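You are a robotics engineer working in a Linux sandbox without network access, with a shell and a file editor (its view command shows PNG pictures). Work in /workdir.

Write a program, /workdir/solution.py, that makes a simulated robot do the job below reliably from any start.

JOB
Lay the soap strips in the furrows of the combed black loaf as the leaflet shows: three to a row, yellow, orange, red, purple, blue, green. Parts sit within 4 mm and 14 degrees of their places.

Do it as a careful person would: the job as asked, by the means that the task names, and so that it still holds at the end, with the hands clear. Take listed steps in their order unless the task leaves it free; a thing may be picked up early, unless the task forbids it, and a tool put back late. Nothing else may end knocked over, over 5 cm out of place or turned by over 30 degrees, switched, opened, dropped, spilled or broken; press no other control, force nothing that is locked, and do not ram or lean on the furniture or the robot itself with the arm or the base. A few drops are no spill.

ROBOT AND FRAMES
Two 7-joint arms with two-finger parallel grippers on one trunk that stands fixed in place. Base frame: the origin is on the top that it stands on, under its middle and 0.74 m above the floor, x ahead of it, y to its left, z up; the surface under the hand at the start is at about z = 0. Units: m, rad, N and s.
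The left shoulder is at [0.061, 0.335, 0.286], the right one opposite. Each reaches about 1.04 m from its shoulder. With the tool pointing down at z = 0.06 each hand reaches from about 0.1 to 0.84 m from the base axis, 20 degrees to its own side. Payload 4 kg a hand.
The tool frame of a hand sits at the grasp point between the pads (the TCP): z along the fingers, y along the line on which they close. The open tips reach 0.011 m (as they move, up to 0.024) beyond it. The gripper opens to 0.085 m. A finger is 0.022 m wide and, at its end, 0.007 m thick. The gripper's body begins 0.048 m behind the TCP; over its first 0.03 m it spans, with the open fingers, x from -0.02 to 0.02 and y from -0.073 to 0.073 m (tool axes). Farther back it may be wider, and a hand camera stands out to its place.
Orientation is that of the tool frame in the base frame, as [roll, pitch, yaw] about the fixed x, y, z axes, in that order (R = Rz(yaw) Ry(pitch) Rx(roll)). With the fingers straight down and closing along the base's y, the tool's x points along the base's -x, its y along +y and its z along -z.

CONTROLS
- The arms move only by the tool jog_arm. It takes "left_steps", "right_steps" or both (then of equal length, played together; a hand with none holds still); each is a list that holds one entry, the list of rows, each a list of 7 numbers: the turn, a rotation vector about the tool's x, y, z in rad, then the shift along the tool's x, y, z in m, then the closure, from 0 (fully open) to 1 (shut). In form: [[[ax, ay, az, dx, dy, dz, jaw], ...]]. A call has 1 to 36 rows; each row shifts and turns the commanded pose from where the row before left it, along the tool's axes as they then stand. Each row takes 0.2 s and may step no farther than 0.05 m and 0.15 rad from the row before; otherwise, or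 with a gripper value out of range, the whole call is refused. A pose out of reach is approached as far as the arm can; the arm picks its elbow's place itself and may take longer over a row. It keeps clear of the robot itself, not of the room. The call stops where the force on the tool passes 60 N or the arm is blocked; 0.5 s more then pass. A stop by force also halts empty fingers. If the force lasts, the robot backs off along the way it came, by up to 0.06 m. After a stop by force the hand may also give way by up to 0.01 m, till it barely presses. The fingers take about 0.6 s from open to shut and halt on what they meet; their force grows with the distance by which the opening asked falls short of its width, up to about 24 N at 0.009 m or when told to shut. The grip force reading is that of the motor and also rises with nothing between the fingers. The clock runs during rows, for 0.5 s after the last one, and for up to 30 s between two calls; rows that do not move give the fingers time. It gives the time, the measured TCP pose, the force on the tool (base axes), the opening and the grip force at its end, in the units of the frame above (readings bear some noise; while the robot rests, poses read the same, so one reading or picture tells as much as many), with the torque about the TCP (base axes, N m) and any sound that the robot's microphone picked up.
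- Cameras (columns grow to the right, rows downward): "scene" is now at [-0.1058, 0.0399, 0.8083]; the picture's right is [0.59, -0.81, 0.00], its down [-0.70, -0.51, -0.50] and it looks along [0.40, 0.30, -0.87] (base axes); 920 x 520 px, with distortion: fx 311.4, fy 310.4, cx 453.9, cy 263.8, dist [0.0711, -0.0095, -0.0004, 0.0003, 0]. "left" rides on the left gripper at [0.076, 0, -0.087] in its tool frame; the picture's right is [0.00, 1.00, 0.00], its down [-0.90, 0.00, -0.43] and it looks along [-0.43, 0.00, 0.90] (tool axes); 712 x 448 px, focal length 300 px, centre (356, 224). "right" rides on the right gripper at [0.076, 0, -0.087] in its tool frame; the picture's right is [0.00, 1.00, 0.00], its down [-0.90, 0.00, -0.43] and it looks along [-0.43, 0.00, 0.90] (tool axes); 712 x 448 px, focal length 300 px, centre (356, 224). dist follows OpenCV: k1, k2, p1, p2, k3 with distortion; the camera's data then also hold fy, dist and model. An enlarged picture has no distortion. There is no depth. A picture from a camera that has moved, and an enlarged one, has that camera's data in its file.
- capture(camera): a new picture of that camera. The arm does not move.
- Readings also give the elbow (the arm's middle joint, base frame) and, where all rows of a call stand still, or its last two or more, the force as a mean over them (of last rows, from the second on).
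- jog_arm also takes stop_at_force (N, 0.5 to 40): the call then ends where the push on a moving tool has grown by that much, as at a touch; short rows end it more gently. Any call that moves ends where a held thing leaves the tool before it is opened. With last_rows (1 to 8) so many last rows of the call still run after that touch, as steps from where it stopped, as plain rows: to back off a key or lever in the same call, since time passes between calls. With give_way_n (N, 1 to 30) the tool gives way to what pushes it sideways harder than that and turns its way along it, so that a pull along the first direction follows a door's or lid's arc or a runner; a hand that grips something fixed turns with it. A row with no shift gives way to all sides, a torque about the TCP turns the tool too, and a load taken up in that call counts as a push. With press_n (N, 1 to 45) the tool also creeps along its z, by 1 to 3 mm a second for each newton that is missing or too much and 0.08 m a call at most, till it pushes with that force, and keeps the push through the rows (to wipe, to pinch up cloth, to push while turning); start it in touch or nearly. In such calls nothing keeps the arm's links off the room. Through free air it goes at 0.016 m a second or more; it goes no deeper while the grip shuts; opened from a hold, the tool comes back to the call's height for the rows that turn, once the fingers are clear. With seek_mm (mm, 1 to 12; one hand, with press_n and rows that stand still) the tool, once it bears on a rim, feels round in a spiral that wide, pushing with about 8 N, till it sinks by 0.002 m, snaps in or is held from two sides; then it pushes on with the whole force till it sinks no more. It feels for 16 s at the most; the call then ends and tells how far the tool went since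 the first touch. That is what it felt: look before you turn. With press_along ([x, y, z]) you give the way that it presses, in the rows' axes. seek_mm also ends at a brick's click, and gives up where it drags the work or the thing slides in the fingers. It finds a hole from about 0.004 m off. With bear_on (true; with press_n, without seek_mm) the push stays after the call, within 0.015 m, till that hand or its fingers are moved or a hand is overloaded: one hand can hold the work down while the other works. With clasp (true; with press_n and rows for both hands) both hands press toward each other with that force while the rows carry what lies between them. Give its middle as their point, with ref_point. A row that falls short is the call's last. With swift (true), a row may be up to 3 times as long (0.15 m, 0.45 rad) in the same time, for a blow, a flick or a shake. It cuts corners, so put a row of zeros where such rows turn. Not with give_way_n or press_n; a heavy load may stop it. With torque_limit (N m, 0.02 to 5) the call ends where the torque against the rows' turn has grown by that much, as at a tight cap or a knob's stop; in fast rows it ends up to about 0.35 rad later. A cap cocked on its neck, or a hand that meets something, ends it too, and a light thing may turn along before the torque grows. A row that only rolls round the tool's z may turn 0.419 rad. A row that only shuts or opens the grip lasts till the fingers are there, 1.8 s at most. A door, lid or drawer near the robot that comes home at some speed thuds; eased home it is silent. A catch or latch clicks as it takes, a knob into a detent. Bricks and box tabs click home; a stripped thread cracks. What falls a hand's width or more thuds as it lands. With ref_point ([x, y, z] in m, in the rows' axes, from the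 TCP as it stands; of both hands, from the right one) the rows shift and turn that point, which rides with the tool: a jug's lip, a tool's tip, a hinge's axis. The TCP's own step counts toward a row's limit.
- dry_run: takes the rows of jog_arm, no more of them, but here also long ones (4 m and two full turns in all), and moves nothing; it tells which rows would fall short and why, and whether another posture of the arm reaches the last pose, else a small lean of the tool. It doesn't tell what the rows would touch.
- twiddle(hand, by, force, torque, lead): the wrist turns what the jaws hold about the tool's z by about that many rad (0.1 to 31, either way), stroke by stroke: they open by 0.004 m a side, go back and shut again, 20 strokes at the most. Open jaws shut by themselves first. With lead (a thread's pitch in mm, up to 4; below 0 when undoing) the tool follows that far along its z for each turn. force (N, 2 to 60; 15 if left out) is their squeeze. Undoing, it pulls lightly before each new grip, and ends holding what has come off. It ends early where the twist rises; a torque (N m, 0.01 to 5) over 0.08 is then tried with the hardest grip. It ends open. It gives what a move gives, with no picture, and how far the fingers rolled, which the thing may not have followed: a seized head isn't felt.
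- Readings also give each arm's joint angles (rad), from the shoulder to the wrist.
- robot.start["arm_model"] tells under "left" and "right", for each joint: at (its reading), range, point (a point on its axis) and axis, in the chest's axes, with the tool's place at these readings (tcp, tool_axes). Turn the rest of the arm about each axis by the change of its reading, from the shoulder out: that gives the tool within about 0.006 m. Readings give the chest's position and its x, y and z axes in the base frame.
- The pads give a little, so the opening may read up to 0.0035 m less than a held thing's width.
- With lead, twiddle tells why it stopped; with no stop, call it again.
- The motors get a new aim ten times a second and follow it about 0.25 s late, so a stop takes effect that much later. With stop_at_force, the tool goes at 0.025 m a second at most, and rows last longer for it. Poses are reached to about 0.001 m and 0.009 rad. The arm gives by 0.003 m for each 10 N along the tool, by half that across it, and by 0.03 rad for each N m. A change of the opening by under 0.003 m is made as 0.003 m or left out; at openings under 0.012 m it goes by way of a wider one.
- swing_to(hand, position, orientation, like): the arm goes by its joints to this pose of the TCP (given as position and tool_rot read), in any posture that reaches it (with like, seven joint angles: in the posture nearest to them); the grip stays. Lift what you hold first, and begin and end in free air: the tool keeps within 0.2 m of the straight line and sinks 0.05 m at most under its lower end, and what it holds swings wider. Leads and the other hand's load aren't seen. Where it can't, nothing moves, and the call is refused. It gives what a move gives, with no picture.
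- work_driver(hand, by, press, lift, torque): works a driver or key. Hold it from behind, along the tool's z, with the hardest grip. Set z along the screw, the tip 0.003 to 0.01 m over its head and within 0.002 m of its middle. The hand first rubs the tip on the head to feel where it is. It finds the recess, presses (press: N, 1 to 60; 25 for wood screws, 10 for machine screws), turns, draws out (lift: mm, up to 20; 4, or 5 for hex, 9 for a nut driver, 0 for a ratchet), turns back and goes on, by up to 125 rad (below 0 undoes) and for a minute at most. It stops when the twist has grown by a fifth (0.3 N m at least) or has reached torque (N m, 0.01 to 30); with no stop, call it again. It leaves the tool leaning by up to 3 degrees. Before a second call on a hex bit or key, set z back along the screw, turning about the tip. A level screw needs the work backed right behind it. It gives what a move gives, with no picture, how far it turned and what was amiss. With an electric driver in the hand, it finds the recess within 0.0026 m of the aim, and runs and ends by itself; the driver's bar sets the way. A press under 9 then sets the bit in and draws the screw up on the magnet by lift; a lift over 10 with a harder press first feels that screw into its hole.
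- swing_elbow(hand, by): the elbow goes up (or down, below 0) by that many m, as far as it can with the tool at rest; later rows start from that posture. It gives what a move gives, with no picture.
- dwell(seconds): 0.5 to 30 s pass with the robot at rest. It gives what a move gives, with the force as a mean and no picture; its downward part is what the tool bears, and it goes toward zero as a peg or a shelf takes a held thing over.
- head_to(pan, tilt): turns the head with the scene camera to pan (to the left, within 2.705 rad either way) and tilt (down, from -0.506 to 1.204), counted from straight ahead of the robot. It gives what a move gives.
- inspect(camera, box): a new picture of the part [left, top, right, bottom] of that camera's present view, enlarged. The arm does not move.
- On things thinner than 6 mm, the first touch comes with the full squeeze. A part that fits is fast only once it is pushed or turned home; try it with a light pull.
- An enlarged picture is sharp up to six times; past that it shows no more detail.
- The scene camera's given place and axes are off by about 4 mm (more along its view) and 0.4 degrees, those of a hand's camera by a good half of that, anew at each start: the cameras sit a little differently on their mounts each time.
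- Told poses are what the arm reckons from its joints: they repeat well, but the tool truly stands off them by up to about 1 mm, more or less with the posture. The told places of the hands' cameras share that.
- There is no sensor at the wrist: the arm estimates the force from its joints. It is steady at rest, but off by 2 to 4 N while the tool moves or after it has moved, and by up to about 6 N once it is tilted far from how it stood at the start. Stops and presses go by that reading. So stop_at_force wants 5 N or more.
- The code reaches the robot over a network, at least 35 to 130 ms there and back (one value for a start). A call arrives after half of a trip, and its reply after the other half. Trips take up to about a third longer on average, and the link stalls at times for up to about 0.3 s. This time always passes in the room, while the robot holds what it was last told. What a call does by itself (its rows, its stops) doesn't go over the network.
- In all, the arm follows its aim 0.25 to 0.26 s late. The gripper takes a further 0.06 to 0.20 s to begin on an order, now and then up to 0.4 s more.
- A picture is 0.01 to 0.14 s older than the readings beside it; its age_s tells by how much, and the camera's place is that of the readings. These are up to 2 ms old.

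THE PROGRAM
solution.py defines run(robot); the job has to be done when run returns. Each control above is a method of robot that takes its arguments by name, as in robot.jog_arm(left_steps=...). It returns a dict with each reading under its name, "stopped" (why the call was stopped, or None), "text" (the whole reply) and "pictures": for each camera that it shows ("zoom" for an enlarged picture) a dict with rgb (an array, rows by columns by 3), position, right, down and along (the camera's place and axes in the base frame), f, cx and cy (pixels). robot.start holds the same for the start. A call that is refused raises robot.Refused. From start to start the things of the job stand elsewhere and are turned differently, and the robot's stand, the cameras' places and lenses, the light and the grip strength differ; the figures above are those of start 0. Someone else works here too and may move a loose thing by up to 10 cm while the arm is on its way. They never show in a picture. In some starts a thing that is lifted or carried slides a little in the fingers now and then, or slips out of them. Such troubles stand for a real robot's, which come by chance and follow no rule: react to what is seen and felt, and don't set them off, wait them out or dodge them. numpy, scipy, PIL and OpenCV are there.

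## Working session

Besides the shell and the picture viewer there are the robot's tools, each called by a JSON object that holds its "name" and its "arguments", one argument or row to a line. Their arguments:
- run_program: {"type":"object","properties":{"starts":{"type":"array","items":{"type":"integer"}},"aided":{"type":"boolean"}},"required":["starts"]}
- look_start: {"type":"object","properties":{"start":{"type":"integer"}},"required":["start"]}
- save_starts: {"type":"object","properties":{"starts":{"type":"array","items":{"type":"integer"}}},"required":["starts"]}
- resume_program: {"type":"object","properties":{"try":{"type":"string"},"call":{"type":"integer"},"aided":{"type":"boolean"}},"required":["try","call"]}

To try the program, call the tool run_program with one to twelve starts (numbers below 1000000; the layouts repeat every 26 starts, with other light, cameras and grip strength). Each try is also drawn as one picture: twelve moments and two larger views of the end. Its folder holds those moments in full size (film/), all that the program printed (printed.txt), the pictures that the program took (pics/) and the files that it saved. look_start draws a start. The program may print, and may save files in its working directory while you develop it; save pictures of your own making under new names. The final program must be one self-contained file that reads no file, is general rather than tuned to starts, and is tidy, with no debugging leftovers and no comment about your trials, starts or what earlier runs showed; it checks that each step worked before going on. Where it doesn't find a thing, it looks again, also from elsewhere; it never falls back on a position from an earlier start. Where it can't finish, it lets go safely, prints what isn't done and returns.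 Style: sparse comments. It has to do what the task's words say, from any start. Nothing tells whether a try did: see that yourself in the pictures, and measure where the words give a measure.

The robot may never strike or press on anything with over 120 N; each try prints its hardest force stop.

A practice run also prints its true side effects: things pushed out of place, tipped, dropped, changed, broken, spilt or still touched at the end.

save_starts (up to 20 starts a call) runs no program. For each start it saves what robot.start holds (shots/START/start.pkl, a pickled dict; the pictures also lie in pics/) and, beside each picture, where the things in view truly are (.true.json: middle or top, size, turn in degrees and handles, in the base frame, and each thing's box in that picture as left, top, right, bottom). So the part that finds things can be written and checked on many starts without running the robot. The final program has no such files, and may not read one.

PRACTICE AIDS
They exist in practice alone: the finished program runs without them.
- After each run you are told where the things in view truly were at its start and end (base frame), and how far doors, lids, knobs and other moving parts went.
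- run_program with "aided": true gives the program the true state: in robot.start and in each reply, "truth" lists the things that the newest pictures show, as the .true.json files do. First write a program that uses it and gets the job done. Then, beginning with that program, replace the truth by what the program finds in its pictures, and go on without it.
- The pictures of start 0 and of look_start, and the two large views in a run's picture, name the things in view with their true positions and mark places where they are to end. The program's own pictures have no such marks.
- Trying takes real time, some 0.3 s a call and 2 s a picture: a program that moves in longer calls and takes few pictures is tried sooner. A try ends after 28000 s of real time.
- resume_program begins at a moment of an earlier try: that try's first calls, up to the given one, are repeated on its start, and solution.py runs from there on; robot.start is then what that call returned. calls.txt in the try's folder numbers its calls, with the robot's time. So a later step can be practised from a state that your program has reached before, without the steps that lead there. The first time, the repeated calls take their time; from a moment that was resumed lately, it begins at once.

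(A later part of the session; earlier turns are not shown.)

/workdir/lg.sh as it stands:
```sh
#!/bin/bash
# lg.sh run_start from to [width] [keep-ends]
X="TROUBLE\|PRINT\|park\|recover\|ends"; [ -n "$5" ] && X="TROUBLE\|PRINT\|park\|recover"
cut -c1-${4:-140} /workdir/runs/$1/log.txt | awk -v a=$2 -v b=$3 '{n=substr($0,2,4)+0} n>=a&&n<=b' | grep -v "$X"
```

```bash
cd /workdir && cat src/a_base.py src/b_vision.py
```

```text
"""Lay 18 soap strips in the furrows of the combed loaf, three to a row, in rainbow order."""
import itertools
from contextlib import suppress
from types import SimpleNamespace

import cv2
import numpy as np
from scipy.ndimage import gaussian_filter, map_coordinates, maximum_filter1d, median_filter
from scipy.optimize import least_squares
from scipy.spatial.transform import Rotation

# Hue ranges in degrees, listed from the far furrow to the near one.
COLOURS = {'yellow': (38, 90), 'orange': (4, 28), 'red': (-25, 4),
           'purple': (238, 290), 'blue': (195, 238), 'green': (100, 170)}

LENGTH, WIDTH, HEIGHT = 0.095, 0.013, 0.0147
RIM_Z, FLOOR_Z = 0.0996, 0.0916
RIM_OUTER, RIM_INNER = (0.0518, 0.1538), (0.0445, 0.148)
FURROWS = (0.0365, 0.0222, 0.0074, -0.0074, -0.0222, -0.0365)
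SEATS = (-0.098, 0.0, 0.098)
BENCH_EDGE = -0.45   # from the mould's middle, toward the robot

SPAN, TIP = 0.0853, 0.0244   # widest opening; how far the tips reach past the TCP
OPEN, LOOSE = 0.026, 0.016   # openings to take and to let go of a strip
NARROW = 0.018               # opening to take one off the loaf
GRIP_Z = 0.0063              # height of the tips above a strip's underside
MARGIN = 0.004
FINE = 0.0011                # metres a pixel at which a strip is seen well enough to grip it
deg = np.radians
inv = np.linalg.inv


class Trouble(Exception):
    """A step did not go as planned."""


# ---------------------------------------------------------------- geometry

def frame(x=0.0, y=0.0, z=0.0, yaw=0.0, pitch=0.0, roll=0.0):
    x, y, z, yaw, pitch, roll = np.broadcast_arrays(x, y, z, yaw, pitch, roll)
    T = np.tile(np.eye(4), (x.size, 1, 1))
    angles = np.stack([roll, pitch, yaw], -1).reshape(-1, 3)
    T[:, :3, :3] = Rotation.from_euler('xyz', angles).as_matrix()
    T[:, :3, 3] = np.stack([x, y, z], -1).reshape(-1, 3)
    return T.reshape(x.shape + (4, 4))


DOWN = np.diag([-1.0, 1.0, -1.0, 1.0])
FLIP = np.diag([-1.0, -1.0, 1.0, 1.0])


def grid(*axes):
    return [a.ravel() for a in np.meshgrid(*axes, indexing='ij')]


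def apply(T, points):
    return np.asarray(points) @ T[..., :3, :3].swapaxes(-1, -2) + T[..., None, :3, 3]


def shifted(T, by):
    T = T.copy()
    T[..., :3, 3] += by
    return T


def raised(T, by):
    return shifted(T, [0, 0, by])


def heading(T):
    return np.arctan2(T[..., 1, 0], T[..., 0, 0])


def half_turn(angle):
    return (angle + np.pi / 2) % np.pi - np.pi / 2


def apart(A, B):
    """Distance and angle between two strip poses; a strip's ends are alike."""
    return np.linalg.norm(A[:2, 3] - B[:2, 3]), abs(half_turn(heading(A) - heading(B)))


def facing(pose, like):
    """A strip's pose, with the end in front that points the way of another frame's x."""
    return pose if pose[:3, 0] @ like[:3, 0] > 0 else pose @ FLIP


def turns(R):
    return Rotation.from_matrix(R).as_rotvec()


def line(A, B):
    turn, shift = turns(A[:3, :3].T @ B[:3, :3]), B[:3, 3] - A[:3, 3]
    count = 2 + int(max(np.linalg.norm(shift) / 0.003, np.linalg.norm(turn) / 0.012))
    t = np.linspace(0, 1, count)[:, None]
    T = shifted(np.tile(A, (count, 1, 1)), t * shift)
    T[:, :3, :3] = A[:3, :3] @ Rotation.from_rotvec(t * turn).as_matrix()
    return T


def thinned(path, step, turn):
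    """Poses of a dense path, about step metres or turn radians apart."""
    shift = np.linalg.norm(np.diff(path[:, :3, 3], axis=0), axis=1)
    angle = np.linalg.norm(turns(path[:-1, :3, :3].swapaxes(1, 2) @ path[1:, :3, :3]), axis=1)
    effort = np.r_[0, np.cumsum(np.maximum(shift / step, angle / turn) + 1e-9)]
    marks = np.linspace(0, effort[-1], 1 + int(np.ceil(effort[-1])))
    return np.unique(np.searchsorted(effort, marks).clip(0, len(path) - 1))


class Solid:
    """A box in some frame, with its surface blown up by a radius."""

    def __init__(self, T, x0, x1, y0, y1, z0, z1, radius=0.0):
        low, high = np.sort([[x0, y0, z0], [x1, y1, z1]], axis=0)
        T = T @ frame(*(low + high) / 2)
        self.R, self.centre = T[:3, :3].astype(np.float32), T[:3, 3].astype(np.float32)
        self.half, self.radius = ((high - low) / 2).astype(np.float32), radius
        self.extent = np.abs(self.R) @ self.half + radius

    def distance(self, points):
        over = np.abs((points - self.centre) @ self.R) - self.half
        out = np.maximum(over, 0)
        return np.sqrt(np.einsum('...i,...i', out, out)) - self.radius - 0.01 * ~out.any(-1)

    def blocks(self, eye, rays, pad):
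        """Whether the stretches from eye to eye + ray pass through it."""
        start, rays = (eye - self.centre) @ self.R, rays @ self.R + 1e-12
        middle, half = -start / rays, (self.half + self.radius + pad) / np.abs(rays)
        return (middle - half).max(-1).clip(0) < np.minimum((middle + half).min(-1), 1)


def capsule(a, b, radius):
    along = b - a
    T = frame(*a, np.arctan2(along[1], along[0]), -np.arctan2(along[2], np.hypot(*along[:2])))
    return Solid(T, 0, np.linalg.norm(along), 0, 0, 0, 0, radius)


def clearance(points, radii, solids, cap=0.03):
    """Least distance of each set of balls (sets, balls, 3) from the solids."""
    points = points.astype(np.float32)
    reach = np.broadcast_to(radii, points.shape[1]).astype(np.float32)
    low, high = (points - reach[:, None]).min(1) - cap, (points + reach[:, None]).max(1) + cap
    least = np.full(len(points), cap)
    for s in solids:
        near = ((low < s.centre + s.extent) & (high > s.centre - s.extent)).all(1) & (least > 0)
        if near.any():
            least[near] = np.minimum(least[near], (s.distance(points[near]) - reach).min(1))
    return least


def handle_solids(T):
    return [Solid(T, -0.033, 0.033, s * 0.16, s * 0.184, 0.09, 0.113, 0.003) for s in (-1, 1)]


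def mould_solids(T, wires=0.0045):
    """The mould with the upright wires, the two rails and the handles of its cradle."""
    return [Solid(T, -0.05 - wires, 0.05 + wires, -0.152 - wires, 0.152 + wires, 0, 0.1, 0.002),
            Solid(T, -0.058, 0.058, -0.159, 0.159, 0.075, 0.1, 0.002),
            Solid(T, -0.056, 0.056, -0.183, 0.183, 0.072, 0.083, 0.004)] + handle_solids(T)


def rim_solids(T):
    return handle_solids(T) + [Solid(T, *box, 0, RIM_Z) for s in (-1, 1) for box in (
        (s * RIM_INNER[0], s * 0.058, -0.159, 0.159), (-0.058, 0.058, s * RIM_INNER[1], s * 0.159))]


def bench_solids(T):
    """Leaflets, racks, trays and walls, in the frame of the mould's place on the bench."""
    solids = [Solid(T, *box) for box in (
        (0.135, 0.345, -0.22, 0.22, 0.066, 0.081), (0.142, 0.345, 0.205, 0.22, 0, 0.07),
        (0.142, 0.345, -0.205, -0.22, 0, 0.07), (-0.06, 0.06, -0.361, -0.41, 0, 0.016),
        (-0.078, 0.078, -0.373, -0.41, 0, 0.057), (-0.11, 0.11, -0.405, -0.52, 0, 0.058),
        (-0.17, -0.14, -0.42, -0.51, 0, 0.013), (-0.2, 0.15, -0.52, -1.2, 0, 0.085),
        (-0.215, -0.01, 0.355, 0.71, 0, 0.06), (-0.36, -0.25, 0.36, 0.75, 0, 0.07),
        (-1, 1, -1.17, -2, 0, 2), (0.34, 1, -2, 2, 0, 2))]
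    for x, y, z in ((0.1445, 0, 0.08), (0.0275, 0.56, 0), (0.1445, -0.665, 0)):
        solids.append(Solid(T @ frame(x, y, z, pitch=deg(29)), 0, 0.012, -0.21, 0.21, 0, 0.31))
        solids.append(Solid(T @ frame(x, y, z), 0.1, 0.25, -0.21, 0.21, 0, 0.13))
    return solids


def strip_solid(T):
    return Solid(T, -LENGTH / 2, LENGTH / 2, -WIDTH / 2, WIDTH / 2, 0, HEIGHT)


def rectangle(half, z):
    return np.stack(grid((-half[0], half[0]), (-half[1], half[1]), z), 1)


MAST = [Solid(frame(), 0, 0, 0, 0, 0, 0.01, 0.05),
        Solid(frame(), -0.06, 0.065, -0.03, 0.03, 0.04, 0.12),
        Solid(frame(-0.02, pitch=-0.16), 0, 0, 0, 0, 0.1, 0.8, 0.03)]
SPINE = np.c_[np.linspace(-0.041, 0.041, 12), np.zeros(12), np.full(12, HEIGHT / 2)]
SHAPE = np.array([(sx * x, sy * y, z) for sx in (-1, 1) for sy in (-1, 1) for x, y, z in (
    (0.0473, 0.0045, 0), (0.045, 0.0058, 0), (0.0475, 0.0045, 0.009), (0.045, 0.0064, 0.003),
    (0.045, 0.0064, 0.009), (0.0468, 0.003, 0.0125), (0.044, 0.0048, 0.0128), (0.043, 0.0018, HEIGHT))])


def tip_reach(opening):
    return TIP - 0.057 + np.sqrt(0.057 ** 2 - max(opening / 2 - 0.006, 0) ** 2)


def finger_sections(opening):
    """Cross-sections of one finger, from its tip back: half x, inner y, outer y, z."""
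    w, tip = opening / 2, tip_reach(opening)
    return np.array([(0.009, w, w + 0.0076, tip), (0.011, w, w + 0.015, tip - 0.005),
                     (0.011, w, w + 0.017, tip - 0.034), (0.0195, w + 0.002, w + 0.029, tip - 0.045),
                     (0.0195, w / 2 + 0.004, 0.053 + 0.5 * w, tip / 2 - 0.058),
                     (0.0195, 0.007, 0.063 + 0.24 * w, -0.07), (0.0195, 0.007, 0.05, -0.09)])


def box_surface(x0, x1, y0, y1, z0, z1):
    axes = [np.linspace(a, b, 2 + int(abs(b - a) / 0.012)) for a, b in ((x0, x1), (y0, y1), (z0, z1))]
    P = np.stack(grid(*axes), 1)
    return P[((P == P.min(0)) | (P == P.max(0))).any(1)]


CAMERA = frame(0.076, 0, -0.087, pitch=-0.444) @ frame(yaw=np.pi / 2)


def hand_balls(opening):
    """The hand and wrist as balls in the tool frame."""
    points, sections = [], finger_sections(opening)
    for a, b in zip(sections, sections[1:]):
        for x, inner, outer, z in np.linspace(a, b, 1 + int(np.ceil((a[3] - b[3]) / 0.009)), endpoint=False):
            points += [(sx * x, sy * y, z) for sx in (-1, 1) for sy in (-1, 1)
                       for y in np.linspace(inner, outer, 2 + int((outer - inner) / 0.02))]
            points += [(0, sy * outer, z) for sy in (-1, 1)]
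    points = np.vstack([points, apply(CAMERA, box_surface(-0.022, 0.022, -0.021, 0.021, -0.025, 0))])
    balls = [(0, 0, z, 0.04 if z > -0.14 else 0.046) for z in np.arange(-0.112, -0.3, -0.02)]
    balls += [(0, 0, -0.31, 0.062)] + [(0.07, y, -0.152, 0.018) for y in (-0.03, -0.01, 0.01, 0.03)]
    balls += [(-0.045, y, z, 0.017) for y in (-0.005, 0.005) for z in (-0.1, -0.11)]
    balls = np.vstack([np.c_[points, np.zeros(len(points))], balls])
    return balls[:, :3], balls[:, 3]


def hand_room(poses, solids, opening=0.0, load=None):
    points, radii = hand_balls(opening)
    if load is not None:
        points, radii = np.vstack([points, apply(load, SPINE)]), np.r_[radii, np.full(len(SPINE), WIDTH / 2)]
    placed = apply(poses, points)
    least = clearance(placed, radii, solids)
    least[(placed[..., 2] - 1.3 * radii * (radii > WIDTH)).min(1) < 0.0015] = -0.01   # on the bench
    return least


# ---------------------------------------------------------------- pictures

def correction(mount):
    return frame(*mount[:3], *mount[3:6])


def camera_pose(picture):
    T = frame(*picture['position'])
    T[:3, :3] = Rotation.from_matrix(np.array([picture[k] for k in ('right', 'down', 'along')]).T).as_matrix()
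    return T


class View:
    """A picture with its camera. A hand camera's told place is corrected by mount."""

    def __init__(self, picture, tool=np.eye(4), mount=np.zeros(6), opening=None):
        self.rgb = np.asarray(picture['rgb']).astype(np.float32)
        self.height, self.width = self.rgb.shape[:2]
        self.focal = np.array([picture['f'], picture.get('fy', picture['f'])])
        self.middle = np.array([picture['cx'], picture['cy']]) - 0.5
        self.dist = picture.get('dist')
        self.tool, self.on_tool = tool, inv(tool) @ camera_pose(picture)
        self.remount(mount)
        self.hand = np.zeros((self.height, self.width), np.uint8)
        if opening is not None:
            self.draw_hand(opening)

    def remount(self, mount):
        self.T = self.tool @ CAMERA @ correction(mount) @ inv(CAMERA) @ self.on_tool
        self.eye = self.T[:3, 3]

    def project(self, points):
        local = (points - self.eye) @ self.T[:3, :3]
        flat = local[..., :2] / np.maximum(local[..., 2:], 1e-3)
        if self.dist is not None:
            r2 = (flat ** 2).sum(-1, keepdims=True).clip(0, 4)
            flat = flat * (1 + self.dist[0] * r2 + self.dist[1] * r2 ** 2 + self.dist[4] * r2 ** 3)
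        return flat * self.focal + self.middle

    def on_plane(self, pixels, z):
        flat = (pixels - self.middle) / self.focal
        rays = np.concatenate([flat, np.ones_like(flat[..., :1])], -1) @ self.T[:3, :3].T
        return self.eye + rays * (self.eye[2] - z) / np.maximum(-rays[..., 2:], 0.02)

    def sample(self, image, pose, xs, ys, z):
        """An image's values over a grid in a frame, one row for each x."""
        x, y = np.meshgrid(xs, ys, indexing='ij')
        pixels = self.project(apply(pose, np.stack([x, y, np.full_like(x, z)], -1)))
        return map_coordinates(image.astype(np.float32), pixels[..., ::-1].transpose(2, 0, 1), order=1)

    def silhouette(self, points, grow=0):
        mask = np.zeros_like(self.hand)
        corners = np.round(self.project(points).clip(-3000, 3000)).astype(np.int32)
        cv2.fillConvexPoly(mask, cv2.convexHull(corners), 1)
        return cv2.dilate(mask, np.ones((2 * grow + 1,) * 2, np.uint8)) > 0

    def draw_hand(self, opening):
        sections = finger_sections(opening)[:-1]
        for a, b, side in zip([*sections[:-1]] * 2, [*sections[1:]] * 2, np.repeat((-1, 1), 5)):
            corners = [(sx * s[0], side * y, s[3]) for s in (a, b) for sx in (-1, 1) for y in s[1:3]]
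            self.hand |= self.silhouette(apply(self.tool, corners), 4)
        self.hand |= self.silhouette(apply(self.tool, rectangle((0.02, 0.07), (-0.05, -0.08))), 4)

    def shows(self, points, solids=(), border=6, pad=0.001):
        u, v = np.round(self.project(points).clip(-1, 5000)).astype(int).T
        inside = (u >= border) & (u < self.width - border) & (v >= border) & (v < self.height - border)
        inside[inside] = self.hand[v[inside], u[inside]] == 0
        for s in solids:
            inside &= ~s.blocks(self.eye, points - self.eye, pad)
        return inside

    def hidden(self, solids, z):
        """Pixels where the plane at height z is covered by the hand or a solid."""
        u, v = np.meshgrid(np.arange(0.5, self.width, 2), np.arange(0.5, self.height, 2))
        rays = (self.on_plane(np.stack([u, v], -1), z) - self.eye).astype(np.float32)
        mask = np.linalg.norm(rays, axis=-1) > 0.75
        for s in solids:
            mask[~mask] = s.blocks(self.eye, rays[~mask], 0.003)
        mask = cv2.resize(mask.astype(np.uint8), (self.width, self.height), interpolation=cv2.INTER_NEAREST)
        mask[[0, -1]] = mask[:, [0, -1]] = 1
        return (mask | self.hand) > 0

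    def cast(self):
        """The colour of grey things in this picture."""
        pixels = self.rgb[::4, ::4].reshape(-1, 3)
        top, low = pixels.max(1), pixels.min(1)
        grey = pixels[(top > 70) & (top < 235) & (top - low < 0.3 * top)]
        return np.median(grey / grey.mean(1, keepdims=True), 0) if len(grey) > 200 else np.ones(3)

    def balance(self, cast):
        hsv = cv2.cvtColor((self.rgb / cast).astype(np.float32), cv2.COLOR_RGB2HSV)
        self.hue, self.value = (hsv[..., 0] + 40) % 360 - 40, hsv[..., 2]
        self.saturation = np.minimum(hsv[..., 1], cv2.cvtColor(self.rgb, cv2.COLOR_RGB2HSV)[..., 1] + 0.03)
< truncated lines 340-363 >
...2.INTER_LINEAR) + 4
    r, g, b = top.transpose(2, 0, 1)
    known = top.max(2) > 4.5
    crimson = (np.clip(((r - g) / r - 0.25) / 0.25, 0, 1) * (b > 0.9 * g)).astype(np.float32)
    filling = (known & (crimson < 0.3) & ((top.max(2) < 90) | (top.min(2) < 0.6 * top.max(2)))).astype(np.float32)
    x, y = np.meshgrid(*[np.arange(-85, 86) * step] * 2, indexing='ij')
    best = (-np.inf, None)
    for yaw in yaws:
        a, c = np.abs(x * np.cos(yaw) + y * np.sin(yaw)), np.abs(y * np.cos(yaw) - x * np.sin(yaw))
        beyond = np.maximum(a - RIM_OUTER[0], c - RIM_OUTER[1])
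        ring, inside, outside = (m / m.sum() for m in (
            (beyond < 0) & (beyond > -0.007), beyond < -0.012, (beyond > 0.001) & (beyond < 0.006)))
        score = cv2.filter2D(crimson, -1, ring - inside - 0.5 * outside) + cv2.filter2D(filling, -1, inside)
        score = score[85:-85, 85:-85]
        i, j = np.unravel_index(score.argmax(), score.shape)
        if score[i, j] > best[0]:
            best = (score[i, j], frame(xs[i + 85], ys[j + 85], yaw=yaw))
    return best


def rim_samples():
    points, normals = [], []
    for (a, b), outward in ((RIM_OUTER, 1), (RIM_INNER, -1)):
        for s in (-1, 1):
            points += [(s * a, y, RIM_Z) for y in np.linspace(-0.14, 0.14, 60)]
            points += [(x, s * b, RIM_Z) for x in np.linspace(-0.038, 0.038, 30)]
            normals += [(s * outward, 0, 0)] * 60 + [(0, s * outward, 0)] * 30
    return np.array(points), np.array(normals, float)


RIM_POINTS, RIM_NORMALS = rim_samples()


def rim_edges(view, mould, window):
    """Look for the rim's edges where they stand free against what lies below."""
    points, normals = apply(mould, RIM_POINTS), RIM_NORMALS @ mould[:3, :3].T
    sight = view.eye - points
    which = np.flatnonzero(view.shows(points, handle_solids(mould), 10) & ((sight * normals).sum(1) < 0)
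                           & (np.linalg.norm(sight, axis=1) < 2.2 * sight[:, 2]))
    points, normals = points[which], normals[which]
    pixels = view.project(points)
    along = view.project(points + 0.001 * np.cross([0, 0, 1], normals)) - pixels
    across = along[:, ::-1] * [1, -1] / np.linalg.norm(along, axis=1, keepdims=True)
    span = ((view.project(points + window * normals) - pixels) * across).sum(1, keepdims=True)
    across, span = across * np.sign(span), np.maximum(np.abs(span), 2.5)
    trial = pixels[:, None] + (span * np.linspace(-1, 1, 81))[..., None] * across[:, None]
    redness = cv2.GaussianBlur(view.rgb[..., 0] - view.rgb[..., 1], (0, 0), 0.7)
    inner, outer = (map_coordinates(redness, (trial + k * across[:, None])[..., ::-1].transpose(2, 0, 1), order=1)
                    for k in (-1, 1))
    drop = inner - outer
    at = drop.argmax(1)
    found = (drop.max(1, initial=0) > 12) & (at > 0) & (at < 80)
    return SimpleNamespace(points=RIM_POINTS[which][found], pixels=trial[np.arange(len(at)), at][found],
                           across=across[found], expected=which, found=which[found])


def fit_rim(views, mould, mount=None, windows=(0.005, 0.002)):
    """Refine the mould's pose, and the camera's mount if given, on the rim's edges.

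    Returns the pose, the mount, and for the long sides and the ends: how many edge points should show,
    and the share of them that agree.
    """
    x = np.zeros(3) if mount is None else np.r_[0, 0, 0, mount]
    spread = np.array([0.01, 0.01, 0.03] + [0.003] * 3 + [0.004] * 3)[:len(x)]

    def placed(x):
        for view in views if mount is not None else ():
            view.remount(x[3:])
        return mould @ frame(x[0], x[1], yaw=x[2])

    def misses(x):
        pose = placed(x)
        return np.concatenate([((v.project(apply(pose, e.points)) - e.pixels) * e.across).sum(1)
                               for v, e in zip(views, edges)] + [x / spread])

    for window in windows:
        pose = placed(x)
        edges = [rim_edges(view, pose, window) for view in views]
        x = least_squares(misses, x, loss='cauchy', f_scale=0.6, x_scale=1e-3).x
    agreeing = np.concatenate([e.found for e in edges])[np.abs(misses(x)[:-len(x)]) < 1.3]
    showing = np.concatenate([e.expected for e in edges])
    expected, agree = (np.abs(RIM_NORMALS[i, :2]).sum(0) for i in (showing, agreeing))
    return placed(x), x[3:], expected, agree / np.maximum(expected, 1)


class Outline:
    """The extremes of a mask in many directions; those that touch hidden pixels are only bounds."""

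    def __init__(self, view, mask, hidden, pose):
        self.view, self.mask, self.hidden = view, mask, hidden
        edge = np.vstack(cv2.findContours(mask.astype(np.uint8), cv2.RETR_EXTERNAL, cv2.CHAIN_APPROX_NONE)[0])[:, 0]
        cut = cv2.dilate(hidden.astype(np.uint8), np.ones((5, 5), np.uint8))[edge[:, 1], edge[:, 0]] > 0
        ends = view.project(apply(pose, SPINE[[0, -1]]))
        angles = np.arctan2(*(ends[1] - ends[0])[::-1]) + deg(
            np.add.outer((0, 180), (-12, 0, 12, 30, 55, 75, 84, 90, 96, 105, 125, 150)).ravel())
        self.ways = np.stack([np.cos(angles), np.sin(angles)])
        extent = edge @ self.ways
        self.bound = extent[cut].max(0, initial=-np.inf) > extent.max(0) - 1
        self.extent = extent.max(0) + 0.5
        self.scale = np.linalg.norm(pose[:3, 3] - view.eye) / view.focal[0]

    def misses(self, pose, grow):
        over = ((self.view.project(apply(pose, SHAPE)) @ self.ways).max(0) + grow - self.extent) * self.scale
        return np.where(self.bound, np.minimum(over, 0), over)


def fit_strip(outlines, start):
    """Fit a strip to its outlines: level at the given height from one, freely from several."""
    prior = np.array([0.0006, 0.003, 0.003, 0.003, 0.003, 0.0003])[:4 if len(outlines) == 1 else 6]

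    def placed(x):
        _, along, across, yaw, z, pitch = np.r_[x, 0, 0][:6]
        return start @ frame(along, across, z, yaw, pitch)

    def misses(x):
        return np.concatenate([o.misses(placed(x), x[0]) for o in outlines] + [x * prior])

    fit = least_squares(misses, 0 * prior, loss='soft_l1', f_scale=0.001,
                        x_scale=(1, 1e-3, 1e-3, 0.02, 1e-3, 0.02)[:len(prior)])
    pose, first = placed(fit.x), outlines[0]
    model = first.view.silhouette(apply(pose, SHAPE))
    shown = (model & ~first.hidden).sum()
    error = np.sqrt((fit.fun[:-len(prior)] ** 2).sum() / max(sum((~o.bound).sum() for o in outlines), 1))
    return SimpleNamespace(pose=pose, error=error, scale=first.scale, ends=(~first.bound[[1, 13]]).sum(),
                           shown=shown / max(model.sum(), 1), filled=(model & first.mask).sum() / max(shown, 1))


def strip_ends(view, colour, pose):
    """How far a strip's two ends stand off along its axis, the +x end first; nan where none shows."""
    chroma, pixels = view.chroma(colour), view.project(apply(pose, SHAPE))
    axis = np.diff(view.project(apply(pose, SPINE[[0, -1]])), axis=0)[0]
    steps, offsets = np.arange(-0.018, 0.02, 0.0002), []
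    for sign in (1, -1):
        x, _, z = SHAPE[np.argmax(sign * pixels @ axis)]
        # the colour fades a millimetre short of the rounded end
        band = view.sample(chroma, pose, x + sign * (steps - 0.001), np.linspace(-0.0055, 0.0055, 15), z)
        profile = np.percentile(band, 80, axis=1)
        inside = profile > np.maximum(0.55 * maximum_filter1d(profile, 21, origin=10), 4)
        offsets.append(sign * min(steps[:-1][inside[:-1] & ~inside[1:]], key=abs, default=np.nan))
    return np.array(offsets)


def slide(view, colour, pose):
    """How far a strip lies along its axis from this pose; nan if its ends do not tell."""
    ends = strip_ends(view, colour, pose)
    if abs(ends[0] - ends[1]) < 0.003:
        return ends.mean()
    return 0.0 if (abs(ends) < 0.002).any() else np.nan


def covers(view, colour, pose):
    band = view.sample(view.glazed(colour), pose, np.linspace(-0.04, 0.04, 41), np.linspace(-0.004, 0.004, 9), 0.011)
    return band.mean() > 0.55


def posture(view, colour, pose):
    """Which way up a strip lies, from an enlarged picture taken from above.

    Its top is lumpy and its underside flat. So when it leans or lies on its side it looks wider,
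    with one wavy and one straight edge, and upside down its upper face is not dappled.
    """
    xs, ys = np.arange(-0.04, 0.04, 0.00025), np.arange(-0.013, 0.013, 0.0001)
    chroma = view.sample(view.chroma(colour), pose, xs, ys, HEIGHT / 2)
    inside = chroma > 0.3 * median_filter(chroma[:, abs(ys) < 0.007].max(1), 21)[:, None]
    inside = cv2.morphologyEx(inside.astype(np.uint8), cv2.MORPH_OPEN, np.ones((5, 5)))
    edges = np.array([gaussian_filter(median_filter(ys[::s][inside[:, ::s].argmax(1)], 9), 3) for s in (1, -1)])
    waves = np.array([np.abs(e - np.polyval(np.polyfit(xs, e, 1), xs)).mean() for e in edges]) + 1e-6
    face = np.log(30 + view.sample(view.rgb.min(2), pose, xs, np.arange(-0.004, 0.004, 0.00025), 0.013))
    dapple = np.percentile(np.abs(gaussian_filter(face, (3, 8)) - gaussian_filter(face, 8)), 75)
    lopsided, width = waves.max() / waves.min(), np.median(edges[1] - edges[0])
    rolled = lopsided > 2.8 or lopsided > 1.6 and width > 0.0128
    return SimpleNamespace(rolled=rolled, upright=not rolled and dapple > 0.023, on_side=lopsided > 2.8,
                           aside=edges.mean(), top=np.sign(waves[1] - waves[0] + 1e-9) * pose[:3, 1])


def blobs(view, colour, mask):
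    joined = cv2.morphologyEx(mask.astype(np.uint8), cv2.MORPH_CLOSE, np.ones((3, 3), np.uint8))
    _, labels, stats, _ = cv2.connectedComponentsWithStats(joined)
    low, high = COLOURS[colour]
    for label in np.flatnonzero(stats[1:, cv2.CC_STAT_AREA] > 40) + 1:
        blob = (labels == label) & mask
        if low < np.median(view.hue[blob]) <= high:
            yield blob


def footprint(view, blob, z):
    """Rough pose, length and width of what a blob shows, if that lies at height z."""
    flat = view.on_plane(np.argwhere(blob)[:, ::-1].astype(float), z + HEIGHT / 2)[:, :2]
    middle, sides, angle = cv2.minAreaRect(flat.astype(np.float32) * 1000)
    yaw = deg(angle if sides[0] > sides[1] else angle + 90)
    return frame(middle[0] / 1000, middle[1] / 1000, z, yaw), max(sides) / 1000, min(sides) / 1000


def bars(view, blob, rough):
    """The straight parts of a blob of strips that touch one another, each with its rough pose."""
    poses, steps = rough @ frame(yaw=deg(np.arange(0, 180, 4))), np.arange(-0.11, 0.11, 0.002)
    rest, parts = blob, []
    while rest.sum() > 0.12 * blob.sum() and len(parts) < 3:
        tops = [view.sample(2 * rest + blob, pose, steps, steps, HEIGHT / 2) for pose in poses]
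        scores = np.array([cv2.blur(top, (7, 47)) - 0.7 * cv2.blur(top, (11, 51)) for top in tops])
        k, i, j = np.unravel_index(scores.argmax(), scores.shape)
        pose = poses[k] @ frame(steps[i], steps[j])
        parts.append((blob & view.silhouette(apply(pose, SHAPE * (1.15, 1.25, 1)), 1), pose))
        rest = rest & ~parts[-1][0]
    return parts if len(parts) > 1 and rest.sum() <= 0.12 * blob.sum() else []


def strips_in(view, blob, hidden, touching, tumbled):
    """The strips that a blob of one colour shows. One that may be propped up on something fits less well."""
    def fitted(outline, pose, touching):
        fit = fit_strip([outline], pose)
        mostly = touching and footprint(view, outline.mask, 0)[1] > 0.07
        fit.whole = fit.ends == 2 and fit.shown > 0.85 or mostly and fit.scale < FINE
        allowed = (0.0025 if touching or tumbled else 0.0012) + 1.2 * fit.scale
        return [fit] if fit.error < allowed and fit.filled > 0.5 and (fit.ends or mostly) else []

    rough, length, width = footprint(view, blob, 0)
    area = blob.sum() / max(view.silhouette(apply(rough, SHAPE)).sum(), 1)
    several = area < 3.6 and length < 0.22 and (area > 1.3 or area > 0.8 and width > 0.024)
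    parts = bars(view, blob, rough) if several else []
    shared = sum(part for part, _ in parts) > 1
    fits = [fit for part, pose in parts if (part & ~shared).sum() > 40
            for fit in fitted(Outline(view, part & ~shared, hidden | shared | blob & ~part, pose), pose, True)]
    if len(fits) < 2 and 0.028 < length < 0.135 and 0.006 < width < 0.045:
        return fitted(Outline(view, blob, hidden, rough), rough, touching) or fits
    return fits


def find_strips(view, hidden, tumbled=()):
    """Strips on the bench, as if they all lay flat on it."""
    found, box = [], np.ones((5, 5), np.uint8)
    cores = {c: cv2.morphologyEx(np.uint8(view.mask(c, 0) & ~hidden), cv2.MORPH_OPEN, box) for c in COLOURS}
    _, heaps = cv2.connectedComponents(cv2.dilate(sum(cores.values()), box))
    for colour in COLOURS:
        others, groups = cv2.dilate(sum(cores.values()) - cores[colour], box), {}
        beside = cv2.dilate(others, box) > 0
        for blob in blobs(view, colour, view.mask(colour) & ~hidden & ~(beside & (cores[colour] == 0))):
            groups.setdefault(heaps[blob].max(), []).append(blob)
        for pieces in groups.values():
            joined = np.any(pieces, 0)   # a strip under another shows in pieces
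            setting = hidden | beside & ~joined, others[joined].any(), colour in tumbled
            fits = strips_in(view, joined, *setting)
            if not fits and len(pieces) > 1:
                fits = [fit for piece in pieces for fit in strips_in(view, piece, *setting)]
            for fit in fits:
                fit.colour = colour
            found += fits
    return found


def find_astray(views, colour, mould, seats):
    """The pose of a strip that lies on the loaf or its rim, apart from those in the given seats."""
    outlines, rough = [], None
    for view in views:
        hidden = view.hand > 0
        for seat in seats:
            hidden |= view.silhouette(apply(seat, SHAPE), 2)
        for z in (FLOOR_Z, RIM_Z) if colour == 'red' else ():   # the mould is nearly red too
            hidden |= ~view.silhouette(apply(mould, rectangle(np.subtract(RIM_INNER, 0.0015), z)))
        mask = view.glazed(colour) & ~hidden & view.silhouette(apply(mould, rectangle((0.09, 0.19), (0.09, 0.12))))
        loaf = view.silhouette(apply(mould, rectangle(RIM_OUTER, (RIM_Z, 0.115))))
        speck = 1 + 2 * int(0.0028 * view.focal[0] / (view.eye[2] - RIM_Z))
        mask = cv2.morphologyEx(cv2.morphologyEx(mask.astype(np.uint8), cv2.MORPH_CLOSE, np.ones((3, 3))),
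                                cv2.MORPH_OPEN, np.ones((speck, speck))) > 0
        blob = max(blobs(view, colour, mask), key=lambda blob: (blob & loaf).sum(), default=mask & False)
        if not (blob & loaf).any() or footprint(view, blob, RIM_Z)[1] < 0.028:
            return None
        rough = footprint(view, blob, FLOOR_Z + 0.004)[0] if rough is None else rough
        outlines.append(Outline(view, blob, hidden, rough))
    fit = fit_strip(outlines, rough)
    return fit.pose if fit.pose[2, 3] > 0.07 and fit.error < 0.006 else None
```

```bash
cd /workdir && ./lg.sh 043_start144 0 45 170 | head -90; echo ======; grep -n "rake\|drag\|PRINT" runs/043_start164/log.txt | cut -c1-200 | head -70
```

```text
[   0    0.0] calibrate left
[  20   22.4]   mould [0.3885 0.0811] 0.16 mount [-0.0005 -0.001  -0.0051 -0.0072  0.0005 -0.0094] cast [1.0379 1.0139 0.9482] views 6
[  20   22.4] survey
[  23   29.2]   known 18 seen 0.5 True yellow(0.241,0.380,1) purple(0.229,0.344,2) green(0.258,0.263,175) yellow(0.269,0.150,25) orange(0.246,0.211,176) blue(0.384,-0.220
[  23   29.2] drag yellow(0.241,0.380,1)
[  23   29.2] rake yellow(0.241,0.380,1)
[  23   29.2] look_at yellow(0.241,0.380,1) left
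[  29   59.3] drag red(0.487,0.120,78)
[  29   59.3] pick yellow(0.476,0.337,94)
[  37   80.7]   -> <left direct=False gap=0 w=0.0129 at=0.022 p=0 r=0> held [0.022 0.   ] q [-0.145  0.494 -0.113  1.887  0.086  0.764  1.47 ]
[  37   80.7] set_down left list
[  44   92.8] drag red(0.487,0.120,78)
[  44   92.8] look_at red(0.487,0.120,78) left
======
6:[  23   32.1] drag green(0.519,0.157,90)
7:[  23   32.1] rake green(0.519,0.157,90)
10:[  23   32.1] drag green(0.519,0.157,90)
11:[  23   32.1] rake green(0.519,0.157,90)
15:[  26   37.9] drag green(0.519,0.157,90)
16:[  26   37.9] rake green(0.519,0.157,90)
19:[  26   37.9] drag green(0.519,0.157,90)
20:[  26   37.9] rake green(0.519,0.157,90)
24:[  29   43.3] drag green(0.519,0.157,90)
25:[  29   43.3] rake green(0.519,0.157,90)
30:[  52  107.6] drag blue(0.394,-0.255,1)
31:[  60  133.7] drag green(0.495,0.157,92)
32:[  69  160.6] drag green(0.498,0.247,85)
35:[  72  170.7] drag green(0.498,0.248,86)
36:[  81  197.4] drag green(0.482,0.129,86)
39:[  84  204.6] drag green(0.490,0.172,85)
43:[ 100  241.1] drag green(0.490,0.172,85)
163:[ 364  591.7] drag purple(0.177,0.391,14)
242:[ 563  854.3] drag green(0.490,0.173,85)
246:[ 566  860.1] drag green(0.490,0.172,85)
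```

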